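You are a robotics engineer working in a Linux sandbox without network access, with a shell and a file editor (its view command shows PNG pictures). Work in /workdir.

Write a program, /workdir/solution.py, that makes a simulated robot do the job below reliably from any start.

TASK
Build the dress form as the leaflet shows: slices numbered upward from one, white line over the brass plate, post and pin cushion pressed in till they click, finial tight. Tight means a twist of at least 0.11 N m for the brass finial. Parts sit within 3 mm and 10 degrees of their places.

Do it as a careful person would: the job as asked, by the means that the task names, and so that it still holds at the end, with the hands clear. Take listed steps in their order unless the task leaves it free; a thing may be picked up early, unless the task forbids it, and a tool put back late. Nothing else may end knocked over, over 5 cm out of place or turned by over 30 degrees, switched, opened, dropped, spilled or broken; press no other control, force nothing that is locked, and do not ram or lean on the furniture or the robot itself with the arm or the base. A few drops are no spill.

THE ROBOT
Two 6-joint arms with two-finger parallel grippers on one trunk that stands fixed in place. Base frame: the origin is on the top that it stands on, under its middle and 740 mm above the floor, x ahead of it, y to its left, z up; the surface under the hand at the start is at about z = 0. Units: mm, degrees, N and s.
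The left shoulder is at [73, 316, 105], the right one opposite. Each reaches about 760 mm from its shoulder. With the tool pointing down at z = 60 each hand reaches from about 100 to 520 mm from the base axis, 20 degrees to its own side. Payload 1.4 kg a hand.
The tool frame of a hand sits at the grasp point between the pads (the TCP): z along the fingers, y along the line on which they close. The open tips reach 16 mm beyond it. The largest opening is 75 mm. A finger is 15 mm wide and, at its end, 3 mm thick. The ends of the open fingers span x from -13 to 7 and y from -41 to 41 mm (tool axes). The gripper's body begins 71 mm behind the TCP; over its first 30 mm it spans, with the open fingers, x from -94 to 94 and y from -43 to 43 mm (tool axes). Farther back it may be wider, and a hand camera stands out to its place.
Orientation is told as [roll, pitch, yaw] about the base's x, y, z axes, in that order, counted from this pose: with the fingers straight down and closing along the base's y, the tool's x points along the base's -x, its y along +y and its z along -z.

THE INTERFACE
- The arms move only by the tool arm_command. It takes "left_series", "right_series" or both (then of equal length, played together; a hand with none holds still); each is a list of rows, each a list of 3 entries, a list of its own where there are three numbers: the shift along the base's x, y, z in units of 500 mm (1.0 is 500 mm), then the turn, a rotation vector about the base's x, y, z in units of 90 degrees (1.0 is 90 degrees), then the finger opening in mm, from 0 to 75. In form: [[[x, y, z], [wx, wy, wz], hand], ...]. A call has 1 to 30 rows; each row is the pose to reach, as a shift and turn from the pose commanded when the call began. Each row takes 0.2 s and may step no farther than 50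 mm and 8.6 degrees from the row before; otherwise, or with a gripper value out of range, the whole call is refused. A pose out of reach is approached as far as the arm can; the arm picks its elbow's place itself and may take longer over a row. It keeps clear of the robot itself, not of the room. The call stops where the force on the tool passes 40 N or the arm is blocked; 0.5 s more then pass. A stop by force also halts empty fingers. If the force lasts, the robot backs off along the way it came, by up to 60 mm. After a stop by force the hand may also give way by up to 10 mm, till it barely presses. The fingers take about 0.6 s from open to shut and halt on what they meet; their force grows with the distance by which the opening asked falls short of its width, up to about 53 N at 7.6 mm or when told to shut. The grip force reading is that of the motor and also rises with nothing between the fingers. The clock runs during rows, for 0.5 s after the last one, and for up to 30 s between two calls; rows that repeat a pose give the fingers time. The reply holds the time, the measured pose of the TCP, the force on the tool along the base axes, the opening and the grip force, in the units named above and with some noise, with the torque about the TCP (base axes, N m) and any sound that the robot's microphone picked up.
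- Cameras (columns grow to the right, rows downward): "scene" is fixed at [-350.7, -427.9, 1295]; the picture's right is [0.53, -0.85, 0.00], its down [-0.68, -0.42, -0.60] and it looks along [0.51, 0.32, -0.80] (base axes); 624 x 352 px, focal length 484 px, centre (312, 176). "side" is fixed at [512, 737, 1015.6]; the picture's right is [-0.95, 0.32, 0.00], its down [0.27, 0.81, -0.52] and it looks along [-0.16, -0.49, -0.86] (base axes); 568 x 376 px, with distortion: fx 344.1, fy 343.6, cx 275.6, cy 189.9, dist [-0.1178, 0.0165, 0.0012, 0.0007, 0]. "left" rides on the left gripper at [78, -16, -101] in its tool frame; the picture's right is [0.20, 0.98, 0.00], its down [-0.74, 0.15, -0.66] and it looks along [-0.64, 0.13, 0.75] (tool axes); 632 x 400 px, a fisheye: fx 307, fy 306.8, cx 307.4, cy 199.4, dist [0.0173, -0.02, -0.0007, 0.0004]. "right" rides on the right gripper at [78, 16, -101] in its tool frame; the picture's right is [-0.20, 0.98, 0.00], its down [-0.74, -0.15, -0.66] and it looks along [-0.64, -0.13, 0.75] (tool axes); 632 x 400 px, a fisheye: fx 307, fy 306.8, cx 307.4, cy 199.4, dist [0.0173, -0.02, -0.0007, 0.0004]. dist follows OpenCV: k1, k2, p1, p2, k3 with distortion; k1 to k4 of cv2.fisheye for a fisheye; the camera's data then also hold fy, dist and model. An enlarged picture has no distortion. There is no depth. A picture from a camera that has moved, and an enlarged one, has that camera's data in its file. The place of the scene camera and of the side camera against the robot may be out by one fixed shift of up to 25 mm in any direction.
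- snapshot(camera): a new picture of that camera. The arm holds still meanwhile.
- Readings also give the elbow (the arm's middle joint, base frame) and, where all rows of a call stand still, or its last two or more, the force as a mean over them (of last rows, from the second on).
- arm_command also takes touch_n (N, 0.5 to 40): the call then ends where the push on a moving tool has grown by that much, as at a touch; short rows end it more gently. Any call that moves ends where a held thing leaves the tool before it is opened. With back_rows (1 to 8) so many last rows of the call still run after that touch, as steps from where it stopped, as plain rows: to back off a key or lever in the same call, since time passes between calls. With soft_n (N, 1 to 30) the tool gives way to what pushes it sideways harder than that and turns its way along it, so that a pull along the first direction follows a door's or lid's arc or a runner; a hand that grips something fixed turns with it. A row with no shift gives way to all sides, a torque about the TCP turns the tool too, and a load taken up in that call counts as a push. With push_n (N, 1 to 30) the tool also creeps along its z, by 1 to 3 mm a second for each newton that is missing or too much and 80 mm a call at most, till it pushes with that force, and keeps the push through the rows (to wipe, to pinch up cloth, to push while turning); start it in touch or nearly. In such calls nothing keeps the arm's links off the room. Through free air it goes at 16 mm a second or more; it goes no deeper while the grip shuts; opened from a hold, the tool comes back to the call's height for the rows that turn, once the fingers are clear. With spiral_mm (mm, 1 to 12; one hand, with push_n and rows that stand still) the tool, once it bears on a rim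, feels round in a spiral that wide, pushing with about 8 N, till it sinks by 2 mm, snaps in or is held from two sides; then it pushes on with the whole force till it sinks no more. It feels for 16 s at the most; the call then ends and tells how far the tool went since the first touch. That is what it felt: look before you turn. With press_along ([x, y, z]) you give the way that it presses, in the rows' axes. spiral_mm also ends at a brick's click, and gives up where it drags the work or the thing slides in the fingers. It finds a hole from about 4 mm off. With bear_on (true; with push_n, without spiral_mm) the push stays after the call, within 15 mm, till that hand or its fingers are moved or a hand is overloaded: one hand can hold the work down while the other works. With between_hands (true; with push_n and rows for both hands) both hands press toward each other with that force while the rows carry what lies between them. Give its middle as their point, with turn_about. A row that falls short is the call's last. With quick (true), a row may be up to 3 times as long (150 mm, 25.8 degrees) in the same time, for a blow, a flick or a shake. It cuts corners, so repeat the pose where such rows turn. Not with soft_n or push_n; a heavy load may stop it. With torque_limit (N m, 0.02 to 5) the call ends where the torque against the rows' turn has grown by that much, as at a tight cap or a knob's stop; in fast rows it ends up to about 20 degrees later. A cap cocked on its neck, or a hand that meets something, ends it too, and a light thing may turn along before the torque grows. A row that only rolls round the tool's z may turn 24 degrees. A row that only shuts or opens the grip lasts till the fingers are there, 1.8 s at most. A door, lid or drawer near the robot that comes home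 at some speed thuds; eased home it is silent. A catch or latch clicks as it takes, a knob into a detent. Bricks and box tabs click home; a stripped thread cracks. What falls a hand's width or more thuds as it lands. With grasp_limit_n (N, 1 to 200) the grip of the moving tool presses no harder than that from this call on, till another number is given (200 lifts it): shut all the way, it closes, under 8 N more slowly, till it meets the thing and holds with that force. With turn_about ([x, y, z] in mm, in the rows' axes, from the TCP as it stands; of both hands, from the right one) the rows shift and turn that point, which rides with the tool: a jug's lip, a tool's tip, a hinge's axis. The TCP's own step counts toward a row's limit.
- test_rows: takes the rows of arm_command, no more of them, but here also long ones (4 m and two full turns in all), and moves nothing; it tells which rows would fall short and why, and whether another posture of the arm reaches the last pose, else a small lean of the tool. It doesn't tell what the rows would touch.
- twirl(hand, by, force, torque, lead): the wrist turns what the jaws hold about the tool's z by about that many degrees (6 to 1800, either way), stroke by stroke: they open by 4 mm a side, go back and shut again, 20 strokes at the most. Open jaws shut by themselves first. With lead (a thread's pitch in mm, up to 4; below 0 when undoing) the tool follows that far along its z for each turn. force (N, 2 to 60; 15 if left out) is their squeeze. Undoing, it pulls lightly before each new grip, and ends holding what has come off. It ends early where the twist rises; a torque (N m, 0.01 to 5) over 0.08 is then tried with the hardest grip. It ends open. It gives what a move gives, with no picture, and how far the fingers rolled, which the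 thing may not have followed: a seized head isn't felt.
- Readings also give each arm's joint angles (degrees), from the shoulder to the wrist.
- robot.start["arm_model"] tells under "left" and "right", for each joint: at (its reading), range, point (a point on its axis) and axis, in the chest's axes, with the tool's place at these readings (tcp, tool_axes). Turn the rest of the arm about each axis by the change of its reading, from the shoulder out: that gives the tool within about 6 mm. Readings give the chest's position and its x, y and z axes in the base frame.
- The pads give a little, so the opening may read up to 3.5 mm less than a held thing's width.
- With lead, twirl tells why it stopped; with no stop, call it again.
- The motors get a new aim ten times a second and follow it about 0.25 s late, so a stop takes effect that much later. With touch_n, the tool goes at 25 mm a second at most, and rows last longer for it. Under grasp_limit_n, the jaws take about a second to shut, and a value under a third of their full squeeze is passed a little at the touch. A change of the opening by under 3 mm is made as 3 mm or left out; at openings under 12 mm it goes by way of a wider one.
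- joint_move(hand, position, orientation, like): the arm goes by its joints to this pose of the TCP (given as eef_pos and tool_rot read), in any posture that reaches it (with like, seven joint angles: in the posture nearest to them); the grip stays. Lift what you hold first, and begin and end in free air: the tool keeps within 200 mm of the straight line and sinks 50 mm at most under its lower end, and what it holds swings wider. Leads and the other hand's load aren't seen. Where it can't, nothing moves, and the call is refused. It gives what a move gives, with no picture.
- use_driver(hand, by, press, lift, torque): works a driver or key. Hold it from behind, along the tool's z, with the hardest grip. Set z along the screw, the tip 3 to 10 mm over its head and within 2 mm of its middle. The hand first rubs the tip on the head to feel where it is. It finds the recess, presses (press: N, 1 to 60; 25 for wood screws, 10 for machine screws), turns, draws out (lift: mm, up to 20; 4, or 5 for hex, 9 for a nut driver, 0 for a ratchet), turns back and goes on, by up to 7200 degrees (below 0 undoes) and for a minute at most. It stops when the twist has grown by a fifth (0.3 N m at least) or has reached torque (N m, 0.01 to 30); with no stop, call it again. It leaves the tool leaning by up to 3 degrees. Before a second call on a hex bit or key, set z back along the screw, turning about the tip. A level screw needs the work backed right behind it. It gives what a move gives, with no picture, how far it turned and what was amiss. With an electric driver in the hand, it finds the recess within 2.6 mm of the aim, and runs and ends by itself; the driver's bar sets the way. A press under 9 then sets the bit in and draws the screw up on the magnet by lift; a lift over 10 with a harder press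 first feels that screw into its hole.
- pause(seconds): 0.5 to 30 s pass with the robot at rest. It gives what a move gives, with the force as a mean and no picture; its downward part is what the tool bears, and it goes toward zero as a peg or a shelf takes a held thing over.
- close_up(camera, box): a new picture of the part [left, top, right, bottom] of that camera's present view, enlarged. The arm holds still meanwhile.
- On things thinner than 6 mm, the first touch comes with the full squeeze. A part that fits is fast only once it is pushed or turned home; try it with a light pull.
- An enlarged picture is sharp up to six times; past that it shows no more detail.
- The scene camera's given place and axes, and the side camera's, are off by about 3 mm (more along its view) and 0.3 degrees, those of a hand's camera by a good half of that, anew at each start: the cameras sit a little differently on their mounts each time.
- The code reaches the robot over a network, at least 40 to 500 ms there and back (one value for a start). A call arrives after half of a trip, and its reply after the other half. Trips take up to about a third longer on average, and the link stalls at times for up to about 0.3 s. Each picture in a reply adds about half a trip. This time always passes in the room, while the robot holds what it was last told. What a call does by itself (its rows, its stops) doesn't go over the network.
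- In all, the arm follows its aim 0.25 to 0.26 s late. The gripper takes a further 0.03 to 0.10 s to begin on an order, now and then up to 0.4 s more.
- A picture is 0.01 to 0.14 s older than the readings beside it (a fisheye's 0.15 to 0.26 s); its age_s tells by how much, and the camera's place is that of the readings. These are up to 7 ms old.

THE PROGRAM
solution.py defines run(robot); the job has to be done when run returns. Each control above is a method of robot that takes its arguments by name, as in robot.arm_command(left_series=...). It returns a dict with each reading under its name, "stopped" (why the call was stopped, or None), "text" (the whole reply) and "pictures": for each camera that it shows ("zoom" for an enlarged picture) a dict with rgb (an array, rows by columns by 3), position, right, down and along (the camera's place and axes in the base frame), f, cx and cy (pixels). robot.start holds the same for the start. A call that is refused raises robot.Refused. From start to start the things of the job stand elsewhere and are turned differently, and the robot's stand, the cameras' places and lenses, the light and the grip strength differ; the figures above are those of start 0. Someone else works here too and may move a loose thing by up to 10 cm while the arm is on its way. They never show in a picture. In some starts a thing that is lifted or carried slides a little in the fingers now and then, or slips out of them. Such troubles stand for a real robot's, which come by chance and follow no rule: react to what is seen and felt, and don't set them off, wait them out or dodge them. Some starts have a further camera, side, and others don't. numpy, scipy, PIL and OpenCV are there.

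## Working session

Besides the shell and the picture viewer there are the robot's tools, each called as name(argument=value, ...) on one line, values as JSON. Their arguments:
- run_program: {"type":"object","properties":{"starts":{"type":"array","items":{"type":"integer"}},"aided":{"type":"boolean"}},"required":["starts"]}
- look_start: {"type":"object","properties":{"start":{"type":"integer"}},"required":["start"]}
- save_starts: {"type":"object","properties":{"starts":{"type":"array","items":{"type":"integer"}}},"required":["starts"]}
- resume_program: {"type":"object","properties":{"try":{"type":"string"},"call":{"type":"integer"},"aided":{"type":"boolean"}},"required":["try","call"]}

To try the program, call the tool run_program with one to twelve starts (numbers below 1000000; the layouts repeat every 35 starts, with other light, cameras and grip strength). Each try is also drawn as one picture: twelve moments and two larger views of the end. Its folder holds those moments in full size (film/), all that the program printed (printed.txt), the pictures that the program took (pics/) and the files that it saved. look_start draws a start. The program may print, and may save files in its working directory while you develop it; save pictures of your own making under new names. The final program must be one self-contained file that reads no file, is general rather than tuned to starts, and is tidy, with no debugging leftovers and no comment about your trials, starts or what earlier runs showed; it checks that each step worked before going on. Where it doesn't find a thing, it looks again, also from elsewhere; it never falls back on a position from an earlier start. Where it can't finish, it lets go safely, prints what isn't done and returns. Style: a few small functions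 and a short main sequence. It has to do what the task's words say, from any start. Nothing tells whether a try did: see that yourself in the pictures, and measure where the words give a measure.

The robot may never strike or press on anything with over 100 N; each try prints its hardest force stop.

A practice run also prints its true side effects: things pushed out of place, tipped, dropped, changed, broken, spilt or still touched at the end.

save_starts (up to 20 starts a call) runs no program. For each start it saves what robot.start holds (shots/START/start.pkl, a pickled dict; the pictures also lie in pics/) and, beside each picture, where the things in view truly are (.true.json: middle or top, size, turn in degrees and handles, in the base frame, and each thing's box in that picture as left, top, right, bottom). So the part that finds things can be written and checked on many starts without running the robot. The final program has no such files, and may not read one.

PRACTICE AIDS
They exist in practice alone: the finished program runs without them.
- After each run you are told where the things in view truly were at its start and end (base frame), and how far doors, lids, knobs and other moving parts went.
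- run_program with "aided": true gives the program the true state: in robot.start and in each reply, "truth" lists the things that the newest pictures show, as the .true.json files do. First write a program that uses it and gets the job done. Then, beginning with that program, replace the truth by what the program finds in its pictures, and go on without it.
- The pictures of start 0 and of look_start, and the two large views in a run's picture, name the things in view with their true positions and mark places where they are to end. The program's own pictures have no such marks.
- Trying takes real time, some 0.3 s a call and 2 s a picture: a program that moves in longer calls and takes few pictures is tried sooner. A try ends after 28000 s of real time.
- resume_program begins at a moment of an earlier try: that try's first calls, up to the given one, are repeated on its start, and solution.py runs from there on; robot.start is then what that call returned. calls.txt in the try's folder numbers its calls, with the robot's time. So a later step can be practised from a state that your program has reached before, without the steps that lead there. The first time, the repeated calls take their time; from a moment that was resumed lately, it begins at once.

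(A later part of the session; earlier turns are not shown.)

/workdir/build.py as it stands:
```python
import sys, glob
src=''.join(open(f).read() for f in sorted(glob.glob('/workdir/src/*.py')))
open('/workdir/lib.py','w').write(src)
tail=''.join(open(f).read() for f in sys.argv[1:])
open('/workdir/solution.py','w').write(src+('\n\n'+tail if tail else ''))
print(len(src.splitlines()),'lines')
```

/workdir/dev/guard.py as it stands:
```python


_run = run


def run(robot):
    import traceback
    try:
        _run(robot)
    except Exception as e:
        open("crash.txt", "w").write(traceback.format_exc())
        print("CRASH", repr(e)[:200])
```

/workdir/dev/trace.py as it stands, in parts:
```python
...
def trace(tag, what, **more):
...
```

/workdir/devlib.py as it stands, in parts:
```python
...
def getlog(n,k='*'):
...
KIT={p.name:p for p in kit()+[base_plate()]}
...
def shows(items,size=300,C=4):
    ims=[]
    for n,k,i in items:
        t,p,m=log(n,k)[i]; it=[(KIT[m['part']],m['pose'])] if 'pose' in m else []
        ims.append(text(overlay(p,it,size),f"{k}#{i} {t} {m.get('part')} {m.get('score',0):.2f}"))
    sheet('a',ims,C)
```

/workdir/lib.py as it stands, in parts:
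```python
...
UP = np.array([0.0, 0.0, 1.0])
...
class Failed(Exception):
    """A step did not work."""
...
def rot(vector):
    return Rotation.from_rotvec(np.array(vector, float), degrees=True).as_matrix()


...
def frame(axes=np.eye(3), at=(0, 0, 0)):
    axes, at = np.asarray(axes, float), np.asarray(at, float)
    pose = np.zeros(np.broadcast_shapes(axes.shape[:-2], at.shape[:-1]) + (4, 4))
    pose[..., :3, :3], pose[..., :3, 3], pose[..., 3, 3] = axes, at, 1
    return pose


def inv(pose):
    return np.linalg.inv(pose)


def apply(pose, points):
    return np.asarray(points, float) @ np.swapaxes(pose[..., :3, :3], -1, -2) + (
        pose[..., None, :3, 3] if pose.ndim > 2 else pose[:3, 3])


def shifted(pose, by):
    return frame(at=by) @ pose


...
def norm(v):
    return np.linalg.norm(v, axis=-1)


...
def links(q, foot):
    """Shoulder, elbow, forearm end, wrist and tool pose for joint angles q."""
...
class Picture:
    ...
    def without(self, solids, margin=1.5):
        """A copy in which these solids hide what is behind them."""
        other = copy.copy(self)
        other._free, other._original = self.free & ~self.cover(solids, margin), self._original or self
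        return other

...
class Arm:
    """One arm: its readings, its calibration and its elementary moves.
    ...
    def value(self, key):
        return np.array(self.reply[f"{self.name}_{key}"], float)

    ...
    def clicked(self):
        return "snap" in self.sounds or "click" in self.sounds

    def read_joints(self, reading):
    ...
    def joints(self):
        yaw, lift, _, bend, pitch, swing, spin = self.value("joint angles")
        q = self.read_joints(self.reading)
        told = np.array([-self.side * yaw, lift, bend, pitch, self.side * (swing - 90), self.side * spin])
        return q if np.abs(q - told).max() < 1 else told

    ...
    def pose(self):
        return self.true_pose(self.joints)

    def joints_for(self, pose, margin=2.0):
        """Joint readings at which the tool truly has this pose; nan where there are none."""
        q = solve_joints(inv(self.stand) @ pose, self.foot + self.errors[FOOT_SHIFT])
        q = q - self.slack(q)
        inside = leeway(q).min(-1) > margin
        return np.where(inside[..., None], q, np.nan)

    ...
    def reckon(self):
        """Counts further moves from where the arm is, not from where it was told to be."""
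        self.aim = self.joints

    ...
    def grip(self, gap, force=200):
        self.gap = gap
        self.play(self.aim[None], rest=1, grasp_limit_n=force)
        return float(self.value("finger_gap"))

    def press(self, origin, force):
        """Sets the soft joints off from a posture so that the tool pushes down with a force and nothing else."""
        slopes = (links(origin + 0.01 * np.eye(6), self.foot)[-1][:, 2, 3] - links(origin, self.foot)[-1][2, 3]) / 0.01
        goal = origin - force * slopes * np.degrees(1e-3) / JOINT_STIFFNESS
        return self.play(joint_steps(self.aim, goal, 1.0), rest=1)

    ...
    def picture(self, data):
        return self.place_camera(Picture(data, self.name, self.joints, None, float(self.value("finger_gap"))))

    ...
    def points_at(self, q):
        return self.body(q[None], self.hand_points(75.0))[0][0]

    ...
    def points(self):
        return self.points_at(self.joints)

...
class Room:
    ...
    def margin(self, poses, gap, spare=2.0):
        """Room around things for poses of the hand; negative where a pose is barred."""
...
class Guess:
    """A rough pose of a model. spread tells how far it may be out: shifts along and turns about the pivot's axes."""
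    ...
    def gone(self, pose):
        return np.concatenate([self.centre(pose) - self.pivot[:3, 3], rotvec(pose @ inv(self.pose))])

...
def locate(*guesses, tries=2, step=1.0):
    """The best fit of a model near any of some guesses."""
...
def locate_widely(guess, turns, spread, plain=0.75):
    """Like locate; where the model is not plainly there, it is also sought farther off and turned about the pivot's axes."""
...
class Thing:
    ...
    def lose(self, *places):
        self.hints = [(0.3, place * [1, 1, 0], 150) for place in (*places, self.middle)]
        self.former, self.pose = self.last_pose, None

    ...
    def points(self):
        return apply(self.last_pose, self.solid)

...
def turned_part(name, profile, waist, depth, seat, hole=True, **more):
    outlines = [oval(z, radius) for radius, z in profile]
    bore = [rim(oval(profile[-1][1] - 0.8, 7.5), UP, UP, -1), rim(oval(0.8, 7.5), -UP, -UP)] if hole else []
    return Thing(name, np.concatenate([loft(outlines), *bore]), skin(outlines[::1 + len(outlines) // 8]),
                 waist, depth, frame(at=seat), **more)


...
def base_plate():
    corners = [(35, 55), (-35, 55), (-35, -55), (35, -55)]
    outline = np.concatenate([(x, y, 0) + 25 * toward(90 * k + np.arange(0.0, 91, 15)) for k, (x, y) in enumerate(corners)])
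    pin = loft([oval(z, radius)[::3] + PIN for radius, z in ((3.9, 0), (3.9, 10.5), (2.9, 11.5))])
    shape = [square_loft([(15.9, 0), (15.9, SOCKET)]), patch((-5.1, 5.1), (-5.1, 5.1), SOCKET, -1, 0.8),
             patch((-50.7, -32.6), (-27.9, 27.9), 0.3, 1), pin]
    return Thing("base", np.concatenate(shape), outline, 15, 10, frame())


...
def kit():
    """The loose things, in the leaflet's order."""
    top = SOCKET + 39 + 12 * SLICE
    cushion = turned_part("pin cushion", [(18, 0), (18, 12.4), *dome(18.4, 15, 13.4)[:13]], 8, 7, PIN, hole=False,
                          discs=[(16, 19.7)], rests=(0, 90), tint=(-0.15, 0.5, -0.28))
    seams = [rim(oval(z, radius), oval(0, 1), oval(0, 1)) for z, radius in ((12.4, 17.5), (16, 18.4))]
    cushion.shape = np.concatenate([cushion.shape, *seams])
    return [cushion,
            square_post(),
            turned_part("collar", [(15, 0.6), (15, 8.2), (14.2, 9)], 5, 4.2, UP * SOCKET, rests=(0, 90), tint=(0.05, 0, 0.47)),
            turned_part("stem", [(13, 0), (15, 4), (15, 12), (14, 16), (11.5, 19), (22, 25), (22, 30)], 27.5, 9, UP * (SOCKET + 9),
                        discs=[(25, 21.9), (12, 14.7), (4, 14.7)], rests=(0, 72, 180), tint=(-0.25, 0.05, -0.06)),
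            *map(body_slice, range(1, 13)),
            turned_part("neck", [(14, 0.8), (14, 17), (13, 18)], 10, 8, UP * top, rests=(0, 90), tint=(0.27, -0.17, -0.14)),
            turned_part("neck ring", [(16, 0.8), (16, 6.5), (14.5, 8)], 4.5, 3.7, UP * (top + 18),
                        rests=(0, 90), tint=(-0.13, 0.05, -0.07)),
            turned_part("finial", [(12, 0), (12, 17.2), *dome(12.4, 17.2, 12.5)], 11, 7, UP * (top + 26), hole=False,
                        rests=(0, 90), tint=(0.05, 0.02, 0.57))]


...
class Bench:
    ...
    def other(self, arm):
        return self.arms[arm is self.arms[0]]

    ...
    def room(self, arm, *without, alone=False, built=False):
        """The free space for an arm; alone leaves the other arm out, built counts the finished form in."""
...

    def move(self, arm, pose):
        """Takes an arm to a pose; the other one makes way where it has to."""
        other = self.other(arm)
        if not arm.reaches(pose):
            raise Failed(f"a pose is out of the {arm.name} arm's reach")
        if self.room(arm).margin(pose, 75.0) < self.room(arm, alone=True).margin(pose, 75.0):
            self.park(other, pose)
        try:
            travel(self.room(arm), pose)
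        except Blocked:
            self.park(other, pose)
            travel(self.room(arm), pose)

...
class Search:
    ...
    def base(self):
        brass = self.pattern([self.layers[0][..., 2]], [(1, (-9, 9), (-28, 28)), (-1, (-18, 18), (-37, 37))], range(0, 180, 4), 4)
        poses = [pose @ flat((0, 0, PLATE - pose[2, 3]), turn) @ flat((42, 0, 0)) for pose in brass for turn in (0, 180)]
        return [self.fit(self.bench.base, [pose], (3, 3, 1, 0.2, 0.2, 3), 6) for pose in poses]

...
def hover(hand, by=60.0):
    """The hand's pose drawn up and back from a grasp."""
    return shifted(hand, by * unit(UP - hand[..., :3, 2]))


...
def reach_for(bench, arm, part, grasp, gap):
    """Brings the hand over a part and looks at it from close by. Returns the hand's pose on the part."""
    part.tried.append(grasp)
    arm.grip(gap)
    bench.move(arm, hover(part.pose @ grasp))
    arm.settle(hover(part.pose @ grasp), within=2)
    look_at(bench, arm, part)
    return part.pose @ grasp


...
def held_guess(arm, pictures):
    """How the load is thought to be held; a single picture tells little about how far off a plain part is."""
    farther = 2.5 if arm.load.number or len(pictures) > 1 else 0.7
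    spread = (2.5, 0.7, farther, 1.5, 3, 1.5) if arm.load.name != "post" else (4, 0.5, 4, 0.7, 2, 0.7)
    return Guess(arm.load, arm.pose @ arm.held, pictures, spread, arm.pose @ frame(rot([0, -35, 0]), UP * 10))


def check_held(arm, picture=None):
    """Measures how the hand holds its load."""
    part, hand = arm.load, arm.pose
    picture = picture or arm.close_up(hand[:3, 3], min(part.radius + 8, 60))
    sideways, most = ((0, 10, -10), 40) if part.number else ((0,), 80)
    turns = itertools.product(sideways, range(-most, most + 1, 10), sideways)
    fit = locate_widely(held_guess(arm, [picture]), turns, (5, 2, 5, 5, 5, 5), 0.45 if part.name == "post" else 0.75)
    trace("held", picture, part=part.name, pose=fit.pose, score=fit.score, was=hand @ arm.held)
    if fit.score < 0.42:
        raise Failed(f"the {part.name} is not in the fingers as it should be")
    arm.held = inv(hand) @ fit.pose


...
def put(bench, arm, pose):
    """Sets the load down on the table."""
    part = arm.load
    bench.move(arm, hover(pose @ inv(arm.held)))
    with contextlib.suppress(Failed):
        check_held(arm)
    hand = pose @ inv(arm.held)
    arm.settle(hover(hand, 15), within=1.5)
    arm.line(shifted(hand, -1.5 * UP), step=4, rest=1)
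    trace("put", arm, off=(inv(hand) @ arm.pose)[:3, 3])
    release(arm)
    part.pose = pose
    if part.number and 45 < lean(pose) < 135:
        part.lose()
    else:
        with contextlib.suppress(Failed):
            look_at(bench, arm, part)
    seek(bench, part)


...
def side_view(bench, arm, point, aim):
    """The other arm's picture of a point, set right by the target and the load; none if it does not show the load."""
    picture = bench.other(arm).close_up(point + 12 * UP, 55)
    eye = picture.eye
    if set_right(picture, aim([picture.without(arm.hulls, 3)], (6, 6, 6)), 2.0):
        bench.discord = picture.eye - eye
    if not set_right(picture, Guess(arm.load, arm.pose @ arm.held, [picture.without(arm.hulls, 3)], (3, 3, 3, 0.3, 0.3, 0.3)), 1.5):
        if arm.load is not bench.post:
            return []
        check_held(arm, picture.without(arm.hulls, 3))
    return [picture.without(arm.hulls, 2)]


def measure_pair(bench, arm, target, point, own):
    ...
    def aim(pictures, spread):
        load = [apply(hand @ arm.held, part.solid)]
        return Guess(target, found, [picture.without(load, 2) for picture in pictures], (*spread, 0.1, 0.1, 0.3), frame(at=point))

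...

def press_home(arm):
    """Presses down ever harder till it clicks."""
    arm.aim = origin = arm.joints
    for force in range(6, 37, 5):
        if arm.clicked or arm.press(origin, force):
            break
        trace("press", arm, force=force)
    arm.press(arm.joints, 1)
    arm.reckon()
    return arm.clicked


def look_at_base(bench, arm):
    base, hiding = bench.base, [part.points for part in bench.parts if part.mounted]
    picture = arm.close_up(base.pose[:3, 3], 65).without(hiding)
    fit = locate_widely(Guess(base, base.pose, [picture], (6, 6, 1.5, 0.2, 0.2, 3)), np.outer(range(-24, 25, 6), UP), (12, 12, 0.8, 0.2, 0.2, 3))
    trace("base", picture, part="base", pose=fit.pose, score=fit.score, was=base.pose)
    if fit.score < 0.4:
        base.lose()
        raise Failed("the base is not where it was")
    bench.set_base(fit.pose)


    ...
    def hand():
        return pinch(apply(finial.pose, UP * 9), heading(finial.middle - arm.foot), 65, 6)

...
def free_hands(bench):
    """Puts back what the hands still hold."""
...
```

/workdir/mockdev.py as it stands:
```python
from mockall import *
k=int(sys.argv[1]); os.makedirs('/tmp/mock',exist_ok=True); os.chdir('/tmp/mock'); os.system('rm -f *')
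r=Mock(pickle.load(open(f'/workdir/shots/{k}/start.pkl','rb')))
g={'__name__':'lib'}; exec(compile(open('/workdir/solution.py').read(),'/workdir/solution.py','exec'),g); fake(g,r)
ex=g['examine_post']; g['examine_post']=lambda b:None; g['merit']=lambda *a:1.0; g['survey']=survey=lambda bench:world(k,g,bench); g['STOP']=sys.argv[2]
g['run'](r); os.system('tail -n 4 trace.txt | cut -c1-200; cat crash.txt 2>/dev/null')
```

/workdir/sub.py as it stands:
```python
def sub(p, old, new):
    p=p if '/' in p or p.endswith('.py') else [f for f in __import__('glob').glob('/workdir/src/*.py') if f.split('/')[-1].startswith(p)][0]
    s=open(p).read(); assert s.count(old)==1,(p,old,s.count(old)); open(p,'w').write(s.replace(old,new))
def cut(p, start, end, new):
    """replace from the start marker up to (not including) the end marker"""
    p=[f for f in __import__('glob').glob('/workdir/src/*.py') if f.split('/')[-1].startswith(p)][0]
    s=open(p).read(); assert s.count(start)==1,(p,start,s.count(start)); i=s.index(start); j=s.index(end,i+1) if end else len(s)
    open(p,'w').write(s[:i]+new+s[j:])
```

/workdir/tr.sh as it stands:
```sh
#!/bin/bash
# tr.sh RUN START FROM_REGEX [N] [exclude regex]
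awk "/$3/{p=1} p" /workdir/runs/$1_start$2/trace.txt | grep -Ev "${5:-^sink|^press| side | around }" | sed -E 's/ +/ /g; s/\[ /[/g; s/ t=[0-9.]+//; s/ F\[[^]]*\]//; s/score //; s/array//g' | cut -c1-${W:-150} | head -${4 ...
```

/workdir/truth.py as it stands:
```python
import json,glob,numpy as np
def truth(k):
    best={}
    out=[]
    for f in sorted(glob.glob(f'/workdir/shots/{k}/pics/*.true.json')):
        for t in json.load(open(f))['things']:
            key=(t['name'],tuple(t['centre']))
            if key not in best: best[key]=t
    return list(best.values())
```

View /workdir/v/a.png

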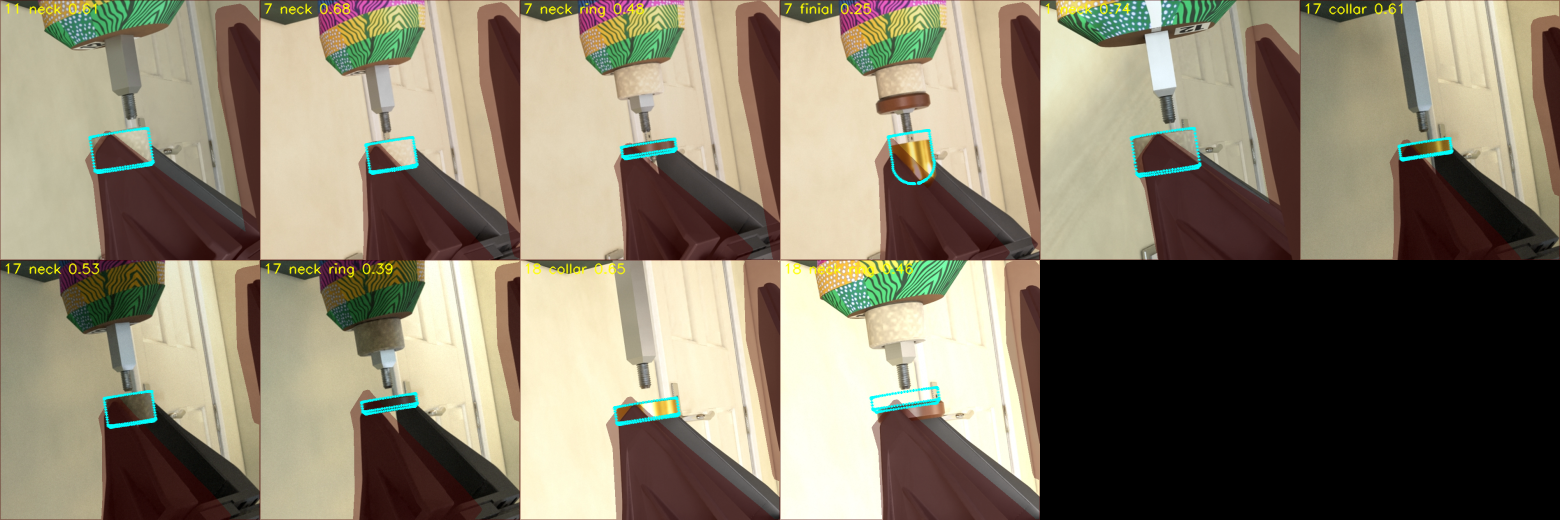

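```bash
cd /workdir && export OMP_NUM_THREADS=1 OPENBLAS_NUM_THREADS=1 && cat > t_db.py <<'E'
from devlib import *
import collections
lib.trace=lambda *a,**k:None
V={'neck':[KIT['neck'],turned_part('neck',[(14.2,0.5),(14.2,17),(13.2,18)],10,8,UP),turned_part('neck',[(14,0),(14,17.2),(13.2,18)],10,8,UP),turned_part('neck',[(14.3,0.2),(14.3,17.2),(13.5,18)],10,8,UP)],
   **{n:[KIT[n]] for n in('collar','neck ring','finial','stem','pin cushion')}}
R=collections.defaultdict(list)
for n,k in [(39,4),(39,8),(39,9),(39,10),(39,14),(39,16),(39,13)]:
    L=getlog(n,k); seen=set()
    for i,(t,p,m) in enumerate(L):
        if t=='align' and m['part'] in V and 'side' in m and m['part'] not in seen:
            seen.add(m['part']); hand=p.pose@inv(p.mount)
            for j,model in enumerate(V[m['part']]):
                piv=hand@frame(rot([0,-35,0]),UP*10); g=Guess(model,m['pose'],[p],(2.5,.7,5,1.5,3,1.5),piv); f=locate(g)
                R[m['part'],j].append(((piv[:3,:3].T@g.gone(f.pose)[:3])[2],f.score))
    del L
for key,v in R.items(): v=np.array(v); print(key,v[:,0].round(1),'score',v[:,1].mean().round(2))
E
python3 t_db.py
```

```text
('pin cushion', 0) [ 0.4  1.2  0.4  1.8  0.4 -0.1  0.3] score 0.82
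('collar', 0) [-0.6 -0.3 -0.  -0.5  1.2  0.  -0.1] score 0.7
('stem', 0) [ 0.1  0.2  0.2 -0.6  0.1 -0.   0.1] score 0.73
('neck', 0) [ 0.3 -2.7 -1.5 -1.2 -0.9 -0.5  1.7] score 0.72
('neck', 1) [ 0.9 -1.1 -1.2  0.7  0.6  0.7  1.2] score 0.71
('neck', 2) [ 2.6  0.3 -0.9  2.1 -0.3 -0.2  1.6] score 0.67
('neck', 3) [ 2.5  0.4  0.4  1.4 -0.4 -0.8  0.8] score 0.67
('neck ring', 0) [ 0.2 -0.3 -0.3 -0.5  0.3 -1.1  0.1] score 0.71
('finial', 0) [0.4 0.6 0.5 0.5 0.9 0.1] score 0.87
```

```bash
cd /workdir && cat sub.py && cat > e1.py <<'E'
from sub import *
sub('f_','[(14, 0.8), (14, 17), (13, 18)]','[(14.2, 0.5), (14.2, 17), (13.2, 18)]')
sub('i_','or len(pictures) > 1 else 0.7','or len(pictures) > 1 else 0.4')
sub('i_','''    turns = itertools.product(sideways, range(-most, most + 1, 10), sideways)
    fit = locate_widely(held_guess(arm, [picture]), turns, (5, 2, 5, 5, 5, 5), 0.45 if part.name == "post" else 0.75)
''','''    turns, guess = itertools.product(sideways, range(-most, most + 1, 10), sideways), held_guess(arm, [picture])
    fit = locate_widely(guess, turns, (5, 2, min(5, 2 * guess.spread[2]), 5, 5, 5), 0.45 if part.name == "post" else 0.75)
''')
sub('j_','''arm.pose @ arm.held, [picture.without(arm.hulls, 3)], (3, 3, 3, 0.3, 0.3, 0.3)), 1.5):''','''arm.pose @ arm.held, [picture.without(arm.hulls, 1)], (3, 3, 3, 0.3, 0.3, 0.3)), 1.5):''')
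sub('j_','return [picture.without(arm.hulls, 2)]','return [picture.without(arm.hulls, 1)]')
cut('j_','def press_home(arm):','def look_at_base','''def press_home(arm):
    """Presses down ever harder till it has clicked, and a little more."""
    arm.aim = origin = arm.joints
    for force in range(6, 52, 5):
        home = arm.clicked
        if arm.press(origin, force) or home or arm.value("wrist_force")[2] > 33:
            break
        trace("press", arm, force=force)
    arm.press(origin, 6)
    arm.press(arm.joints, 1)
    arm.reckon()
    return arm.clicked


''')
sub('c_','''        return "snap" in self.sounds or "click" in self.sounds
''','''        """Tells if something has been heard to click home and not to pop out again."""
        return bool(re.search("snap|click", self.sounds.split("pop")[-1]))
''')
sub('g_','''    def move(self, arm, pose):
        """Takes an arm to a pose; the other one makes way where it has to."""
''','''    def move(self, arm, pose, berth=0.0):
        """Takes an arm to a pose; the other one makes way where it has to, or would be nearer than the berth."""
''')
sub('g_','''        if self.room(arm).margin(pose, 75.0) < self.room(arm, alone=True).margin(pose, 75.0):
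''','''        distance = norm(arm.points_at(arm.joints_for(pose))[::7, None] - other.points[::7]).min()
        if distance < berth or self.room(arm).margin(pose, 75.0) < self.room(arm, alone=True).margin(pose, 75.0):
''')
sub('i_','bench.move(arm, hover(part.pose @ grasp))','bench.move(arm, hover(part.pose @ grasp), 110)')
sub('i_','bench.move(arm, hover(pose @ inv(arm.held)))','bench.move(arm, hover(pose @ inv(arm.held)), 110)')
E
python3 e1.py; grep -h "heard" runs/0[34]*/trace.txt | sed -E "s/.*\[('heard.*')\].*/\1/" | sort | uniq -c | sort -rn | head; W=170 ./tr.sh 039 7 "== mount .'part': 'post'," 50 '^press| around |^!!|^sink|^at|^grip|^error'
```

```text
def sub(p, old, new):
    p=p if '/' in p or p.endswith('.py') else [f for f in __import__('glob').glob('/workdir/src/*.py') if f.split('/')[-1].startswith(p)][0]
    s=open(p).read(); assert s.count(old)==1,(p,old,s.count(old)); open(p,'w').write(s.replace(old,new))
def cut(p, start, end, new):
    """replace from the start marker up to (not including) the end marker"""
    p=[f for f in __import__('glob').glob('/workdir/src/*.py') if f.split('/')[-1].startswith(p)][0]
    s=open(p).read(); assert s.count(start)==1,(p,start,s.count(start)); i=s.index(start); j=s.index(end,i+1) if end else len(s)
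    open(p,'w').write(s[:i]+new+s[j:])
     85 'heard: thud'
     49 'heard: snap'
      1 'heard: pop'
== mount {'part': 'post', 'cpu': 125}
#22 ends post 0.81 at [511.2 819. 26.1] lean 90 moved [-0.5 -0.8 0.3] [-0.2 0.1 -0.1]
tip [78. 9.] {}
restage left [393. 584.6 191.9] gap 74.9 part=post to=[211.2 704.1 5. ] cost=8.8
#23 look post 0.69 at [512.5 819. 26. ] lean 90 moved [1.4 -0. -0.1] [-0.1 -0. 0.2]
#24 held post 0.81 at [512. 790.5 79.3] lean 89 moved [-0.1 0.2 2.3] [0.5 -0. 0. ]
#25 held post 0.74 at [189.6 697.1 59. ] lean 90 moved [-0.1 -0.1 -0.2] [0. -0. -0.]
put left [56.5 649.5 15.6] gap 8.9 off=[-1.4 1.6 -3.3]
#26 look post 0.75 at [210.1 707.2 4.9] lean 90 moved [-1.1 3.1 -0.1] [-0. 0.1 0.7]
fetch left [37.8 643.4 67.7] gap 22.1 part=post cost=[0.5 0.1] tilt=65.0
#27 look post 0.73 at [209.8 705.5 4.9] lean 90 moved [-0.3 -1.7 -0. ] [-0. 0. -0.2]
#28 held post 0.87 at [198.5 696.8 57.2] lean 90 moved [-0. 0.1 0.5] [0. -0.1 0. ]
#29 held post 0.81 at [343.2 422.7 49.1] lean 1 moved [-1.1 -0.2 0. ] [0.1 0.1 0. ]
#30 held post 0.79 at [349.7 422.4 40. ] lean 0 moved [0.7 0.2 -0. ] [-0. -0.1 0. ]
#31 side base 0.39 at [349. 429.1 13.7] lean 0 moved [-0.1 6.5 5.2] [0. -0. 0.1]
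#32 side post 0.53 at [348.7 422.8 41.3] lean 0 moved [-1. 0.4 1.3] [0. 0. 0.]
#33 side base 0.39 at [350.8 422. 13.9] lean 0 moved [1.7 -0.6 5.4] [-0. -0. 0.]
#34 side post 0.62 at [351.4 423. 44.3] lean 0 moved [1.7 0.6 4.3] [-0. 0.1 0. ]
#35 align post 0.58 at [349.3 422. 40.3] lean 0 moved [-0.5 -0.5 0.3] [-0.2 0.2 0. ] | base [348.4 423.9 9.1] 0.30
#36 held post 0.80 at [347.6 423.6 40.9] lean 0 moved [-0.7 -0.1 0. ] [0.1 0.1 0. ]
#37 side base 0.43 at [350.8 422.3 13.9] lean 0 moved [2.4 -1.5 5.4] [-0. -0. 0.]
#38 side post 0.59 at [350.3 424.5 45.4] lean 0 moved [2.7 0.8 4.5] [0. -0. -0.]
#39 side base 0.37 at [349.6 425.7 14.1] lean 0 moved [1.2 1.8 5.6] [0. -0. 0.1]
#40 side post 0.52 at [348.1 423.1 41.2] lean 0 moved [0.4 -0.6 0.3] [-0. -0. -0.]
#41 align post 0.56 at [347.8 423.7 41.7] lean 0 moved [0.2 0. 0.8] [0. -0.1 0. ] | base [347.9 423.9 8.5] 0.30
FAILED the post and the base are not seen as they should be {}
#42 held post 0.94 at [199. 701.5 60.1] lean 88 moved [-0.2 0.4 -0.6] [-0. 0.1 0.1]
put left [88.1 660.3 17.2] gap 9.2 off=[0.7 -0.1 -0.7]
#43 look post 0.78 at [209.8 705.6 5. ] lean 90 moved [-0. 0. 0.1] [-0. -0. 0.2]
#44 base base 0.83 at [348.7 422.2 9.6] lean 0 moved [0.3 -1.7 1. ] [-0. 0. -0.4]
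#45 ends post 0.75 at [208.4 704.6 5. ] lean 90 moved [-1.4 -0.9 -0. ] [0.1 -0. 0.1]
tip [76. 15.] {}
fetch left [67.1 663.9 59.3] gap 74.6 part=post cost=[1.2 0.1] tilt=65.0
#46 look post 0.73 at [208.2 705.4 5. ] lean 90 moved [-0.3 0.8 0. ] [-0. -0. -0.1]
#47 held post 0.81 at [197.5 697.9 56.9] lean 90 moved [-0.3 0.5 -1.1] [0. -0. 0.1]
#48 held post 0.76 at [342.4 422.7 50.6] lean 1 moved [-1.7 -0.5 -0. ] [0. 0.3 -0. ]
#49 held post 0.83 at [345.4 421. 39.3] lean 1 moved [-0.5 -0. 0. ] [0. 0.1 0. ]
#50 side base 0.36 at [348.8 429.4 13.8] lean 0 moved [0.1 7.2 4.3] [0. -0. 0.]
#51 side post 0.72 at [344.3 422.2 43.2] lean 1 moved [-1.1 1.3 3.9] [-0. -0. 0.]
#52 side base 0.40 at [350.6 421.7 14.2] lean 0 moved [1.9 -0.5 4.7] [-0. -0. 0.]
#53 side post 0.63 at [347.3 421.3 40.6] lean 1 moved [1.9 0.3 1.2] [0. -0.1 0. ]
#54 align post 0.69 at [345. 420.5 39.7] lean 1 moved [-0.4 -0.5 0.4] [-0. -0.1 0.1] | base [348.2 422.6 12.7] 0.33
#55 held post 0.85 at [347.9 423.2 41.3] lean 0 moved [0.4 0.2 0. ] [0. -0. -0.]
#56 side base 0.40 at [350.7 421.8 14.2] lean 0 moved [2.5 -0.8 4.6] [-0. -0. 0.1]
#57 side post 0.61 at [350. 423.8 45. ] lean 0 moved [2.1 0.6 3.6] [0. -0. 0.]
#58 side base 0.39 at [347.5 422.2 15.9] lean 0 moved [-0.7 -0.4 6.3] [0. -0. 0.1]
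#59 side post 0.67 at [349.2 424. 46.2] lean 0 moved [1.2 0.8 4.9] [-0. -0. -0.]
#60 align post 0.68 at [347.1 422.2 42. ] lean 0 moved [-0.8 -0.9 0.7] [-0.1 -0. 0. ] | base [347.4 423.6 10.2] 0.39
#61 held post 0.86 at [347.4 423.9 41. ] lean 0 moved [0.4 0.4 0. ] [0. 0. 0.]
#62 side base 0.36 at [347.6 422.4 15.8] lean 0 moved [0.2 -1.2 6.2] [0. 0. 0.]
```

```bash
cd /workdir && export OMP_NUM_THREADS=1 OPENBLAS_NUM_THREADS=1 && python3 -c "
from devlib import *
shows([(39,7,i) for i in (31,33,39,58)],size=380)"; for k in 4 7 8 9 10 11 12 13 14 16; do echo -n "$k: "; awk "/== mount .'part': 'post'/{p=1} /== mount .'part': 'collar'/{p=0} p" runs/039_start$k/trace.txt | grep -E "align post|STUCK|FAILED" | sed -E 's/.*align post score ([0-9.]+).* ([0-9.]+)$/\1\/\2/; s/^(STUCK|FAILED).*/\1/' | tr '\n' ' '; echo; done
```

```text
4: 0.79/0.73 0.81/0.74 
7: 0.58/0.30 0.56/0.30 FAILED 0.69/0.33 0.68/0.39 0.54/0.29 FAILED 0.70/0.36 0.68/0.41 
8: 0.75/0.69 0.79/0.68 
9: 0.83/0.68 0.83/0.69 0.81/0.67 0.80/0.70 0.83/0.70 
10: 0.69/0.59 0.67/0.61 
11: 0.61/0.54 0.63/0.52 
12: 0.81/0.73 0.83/0.71 
13: 0.58/0.47 0.52/0.37 0.57/0.36 0.52/0.38 STUCK 0.53/0.39 0.52/0.39 
14: 0.72/0.76 STUCK 0.84/0.71 
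16: FAILED 0.78/0.44 0.73/0.43 0.69/0.46 0.71/0.51 0.70/0.50 STUCK 0.74/0.48 0.71/0.49 0.67/0.49 0.72/0.51 0.74/0.51 STUCK 0.70/0.44 0.74/0.41 0.71/0.45 
```

View /workdir/v/a.png

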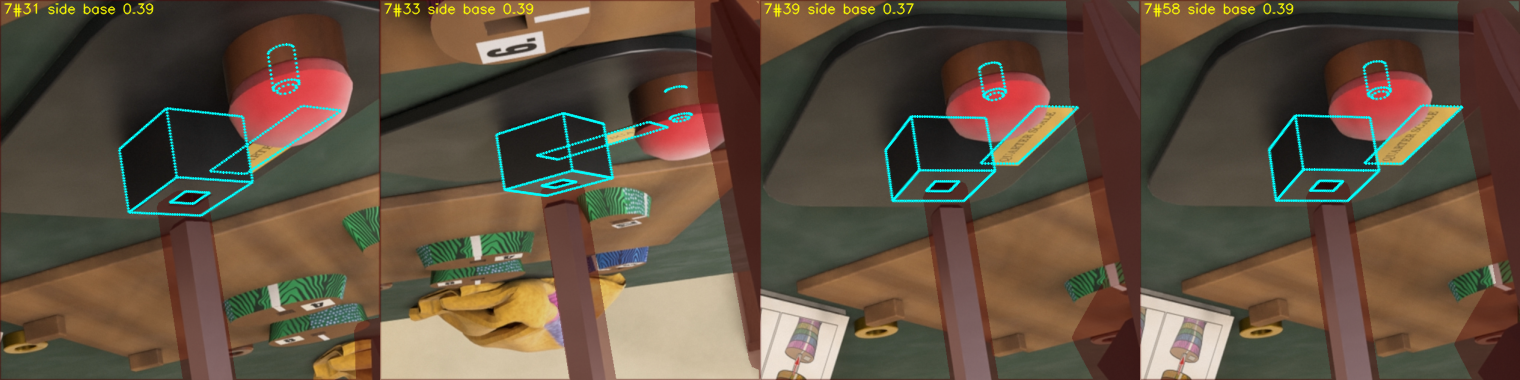

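```bash
cd /workdir && export OMP_NUM_THREADS=1 OPENBLAS_NUM_THREADS=1 && cat > e1.py <<'E'
from sub import *
sub('f_','return Thing("base", np.concatenate(shape), outline, 15, 10, frame())','return Thing("base", np.concatenate(shape), outline, 15, 10, frame(), [(z, 15.5) for z in (6, 14, 22)])')
sub('j_','''        load = [apply(hand @ arm.held, part.solid)]
        return Guess(target, found, [picture.without(load, 2) for picture in pictures]''','''        hiding = [apply(hand @ arm.held, part.solid)] + [bench.cushion.points] * (part is bench.post)
        return Guess(target, found, [picture.without(hiding, 2) for picture in pictures]''')
E
python3 e1.py && python3 build.py && cat > t_sb.py <<'E'
from devlib import *
lib.trace=lambda *a,**k:None
for n,k in [(39,7),(39,13),(39,16),(39,11)]:
    L=getlog(n,k); out=[]; cur=None
    for i,(t,p,m) in enumerate(L):
        if t=='held': cur=m['part']
        if t=='side' and m['part']=='base' and cur=='post' and len(out)<8:
            q=p.without([apply(m['was']@KIT['pin cushion'].seat,KIT['pin cushion'].solid)],2)
            f=locate(Guess(KIT['base'],m['was'],[q],(6,6,6,.1,.1,.3),frame(at=m['was'][:3,3]+22*UP)),tries=4,step=2.0)
            out.append(f"{m['score']:.2f}>{f.score:.2f}({norm((f.pose-m['pose'])[:3,3]):.1f})")
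    print(k,*out); del L
E
python3 t_sb.py;  W=170 ./tr.sh 039 16 "== mount .'part': 'post'," 12 '^press| around |^!!|^sink|^at|^grip|^error'
```

```text
2596 lines
7 0.39>0.46(0.1) 0.39>0.52(0.3) 0.43>0.55(1.4) 0.37>0.55(0.7) 0.36>0.47(0.1) 0.40>0.49(0.7) 0.40>0.54(0.1) 0.39>0.48(0.1)
13 0.52>0.62(0.0) 0.42>0.46(0.2) 0.45>0.51(0.2) 0.53>0.67(0.1) 0.53>0.67(0.1) 0.43>0.49(0.1) 0.40>0.46(0.2) 0.50>0.66(0.2)
16 0.42>0.54(0.2) 0.44>0.63(0.2) 0.44>0.65(0.4) 0.38>0.53(0.5) 0.38>0.48(0.6) 0.50>0.62(0.3) 0.48>0.62(0.2) 0.48>0.55(0.4)
11 0.54>0.72(0.0) 0.50>0.61(0.0) 0.50>0.65(0.1) 0.54>0.71(0.1)
== mount {'part': 'post', 'cpu': 161}
#32 ends post 0.82 at [486.2 824.8 26.9] lean 90 moved [-0.2 0.2 0.1] [-0.1 0.1 -0.1]
tip [90. 8.] {}
fetch left [389. 668.7 145.1] gap 74.5 part=post cost=[5.3 0.1] tilt=45.0
#33 look post 0.44 at [486.5 824.8 26.9] lean 90 moved [0.3 -0. 0.1] [0. 0. 0.4]
FAILED the post is not where it was {}
#34 base base 0.84 at [316.5 445.2 10. ] lean 0 moved [-0.9 1.7 0.9] [-0. -0. -0.2]
found [486. 696. 0.] {'post': (0.62, ([487., 696., 26.]))}
#39 ends post 0.83 at [486.5 824.7 27.4] lean 90 moved [0.3 -0.6 0.9] [-0. -0.3 -0.2]
tip [86. 7.] {}
restage left [386.8 669.6 147.5] gap 75.0 part=post to=[147.6 53. 5. ] cost=9.1
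#40 look post 0.62 at [485.6 824.7 27.8] lean 90 moved [-0.9 0.1 0.4] [0.1 0. 0.4]
```

```bash
cd /workdir && export OMP_NUM_THREADS=1 OPENBLAS_NUM_THREADS=1 && cat > dev/drops.py <<'E'


DICE, DROPPED, _play = [None], set(), Arm.play


def play(self, joints, rest=0, **options):
    if DICE[0] is None:
        DICE[0] = np.random.default_rng(int(abs(self.robot.start["left_eef_pos"][0] * 10 + self.robot.start["right_eef_pos"][1] * 1000)))
    part = self.load
    if part and rest == 2 and len(joints) > 6 and part.name not in DROPPED:
        if DICE[0].uniform() < (0.7 if part.number else 0):
            DROPPED.add(part.name)
        elif links(joints[-1], self.foot)[-1][2, 3] > 150 or DICE[0].uniform() < 0.4 or part.name == "pin cushion":
            DROPPED.add(part.name)
            i = int(DICE[0].integers(1, len(joints) - 3))
            _play(self, joints[:i])
            self.gap, self.load = min(75.0, float(self.value("finger_gap")) + 8), None
            _play(self, joints[i:i + 3])
            part.lose(self.pose[:3, 3])
            trace("DROP", self, part=part.name, row=i, of=len(joints))
            self.grip(0)
            raise Failed(f"the {part.name} was let go")
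    return _play(self, joints, rest, **options)


Arm.play = play
_persist2 = persist


def persist(bench, step, *args, **k):
    try:
        _persist2(bench, step, *args, **k)
    except Missing as reason:
        if step is not mount or args[0] is bench.post:
            raise
        part = args[0]
        print("SKIPPING", part.name, reason)
        trace("SKIP", part.name)
        with contextlib.suppress(Failed):
            free_hands(bench)
        for other in bench.parts[bench.parts.index(part) + 1:] if part is not bench.cushion else []:
            other.seat = shifted(other.seat, -UP * part.height)
        part.mounted, part.seat = True, frame(at=-UP * 20)
        part.pose = bench.base.pose @ part.seat
        if part is not bench.cushion:
            global STOP
            STOP = "neck ring"
E
python3 build.py dev/trace.py dev/full.py dev/guard.py && python3 mockdev.py 0 collar && python3 build.py dev/trace.py dev/full.py dev/drops.py dev/guard.py && sed "s/g\['STOP'\]=sys.argv\[2\]/g['STOP']=sys.argv[2]; g['seek']=lambda b,p:setattr(p,'pose',p.last_pose); g['settled']=lambda b,p:p.pose is not None/" mockdev.py > mockdrop.py && python3 mockdrop.py 0 collar; grep DROP /tmp/mock/trace.txt
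```

```text
2596 lines
sink left t=0.0 [328.5 131.5 260.8] F[ 0.1 -1.   0. ] gap 30.0 depth=22.0 lead=0.5 off=[-0.1  0.1] turn=[-0.1 -0.2 -0.1]
down left t=0.0 [327.6 131.3 179. ] F[ 0.1 -1.   0. ] gap 30.0 depth=103.8 want=103.0 off=[-0.9 -0. ] stopped=None
#30 seat collar score 0.90 at [332.1 129.7  31.9] lean 0 moved [0. 0. 0.] [ 0.  0. -0.]
== checkpoint call 135 t=0.0 cpu=26 before after mount collar
2596 lines
sink left t=0.0 [329.2 131.4 264. ] F[ 0.1 -1.   0. ] gap 30.0 depth=19.5 lead=0.0 off=[0.5 0.1] turn=[ 0.1  0.2 -0.2]
sink left t=0.0 [328.8 131.7 261.4] F[ 0.1 -1.   0. ] gap 30.0 depth=22.1 lead=0.4 off=[0.1 0.4] turn=[ 0.1  0.1 -0.2]
down left t=0.0 [328.5 131.1 180.6] F[ 0.1 -1.   0. ] gap 30.0 depth=102.9 want=103.0 off=[-0.2 -0.2] stopped=None
== checkpoint call 199 t=0.0 cpu=37 before after mount collar
Trying again: the pin cushion was let go
Trying again: the post was let go
Trying again: the collar was let go
DROP left t=0.0 [319.  335.4 100.6] F[ 0.1 -1.   0. ] gap 44.659964889776234 part=pin cushion row=1 of=14
DROP left t=0.0 [398.8 190.  185.3] F[ 0.1 -1.   0. ] gap 18.0 part=post row=11 of=19
DROP left t=0.0 [444.  193.7 280.5] F[ 0.1 -1.   0. ] gap 38.0 part=collar row=8 of=16
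```

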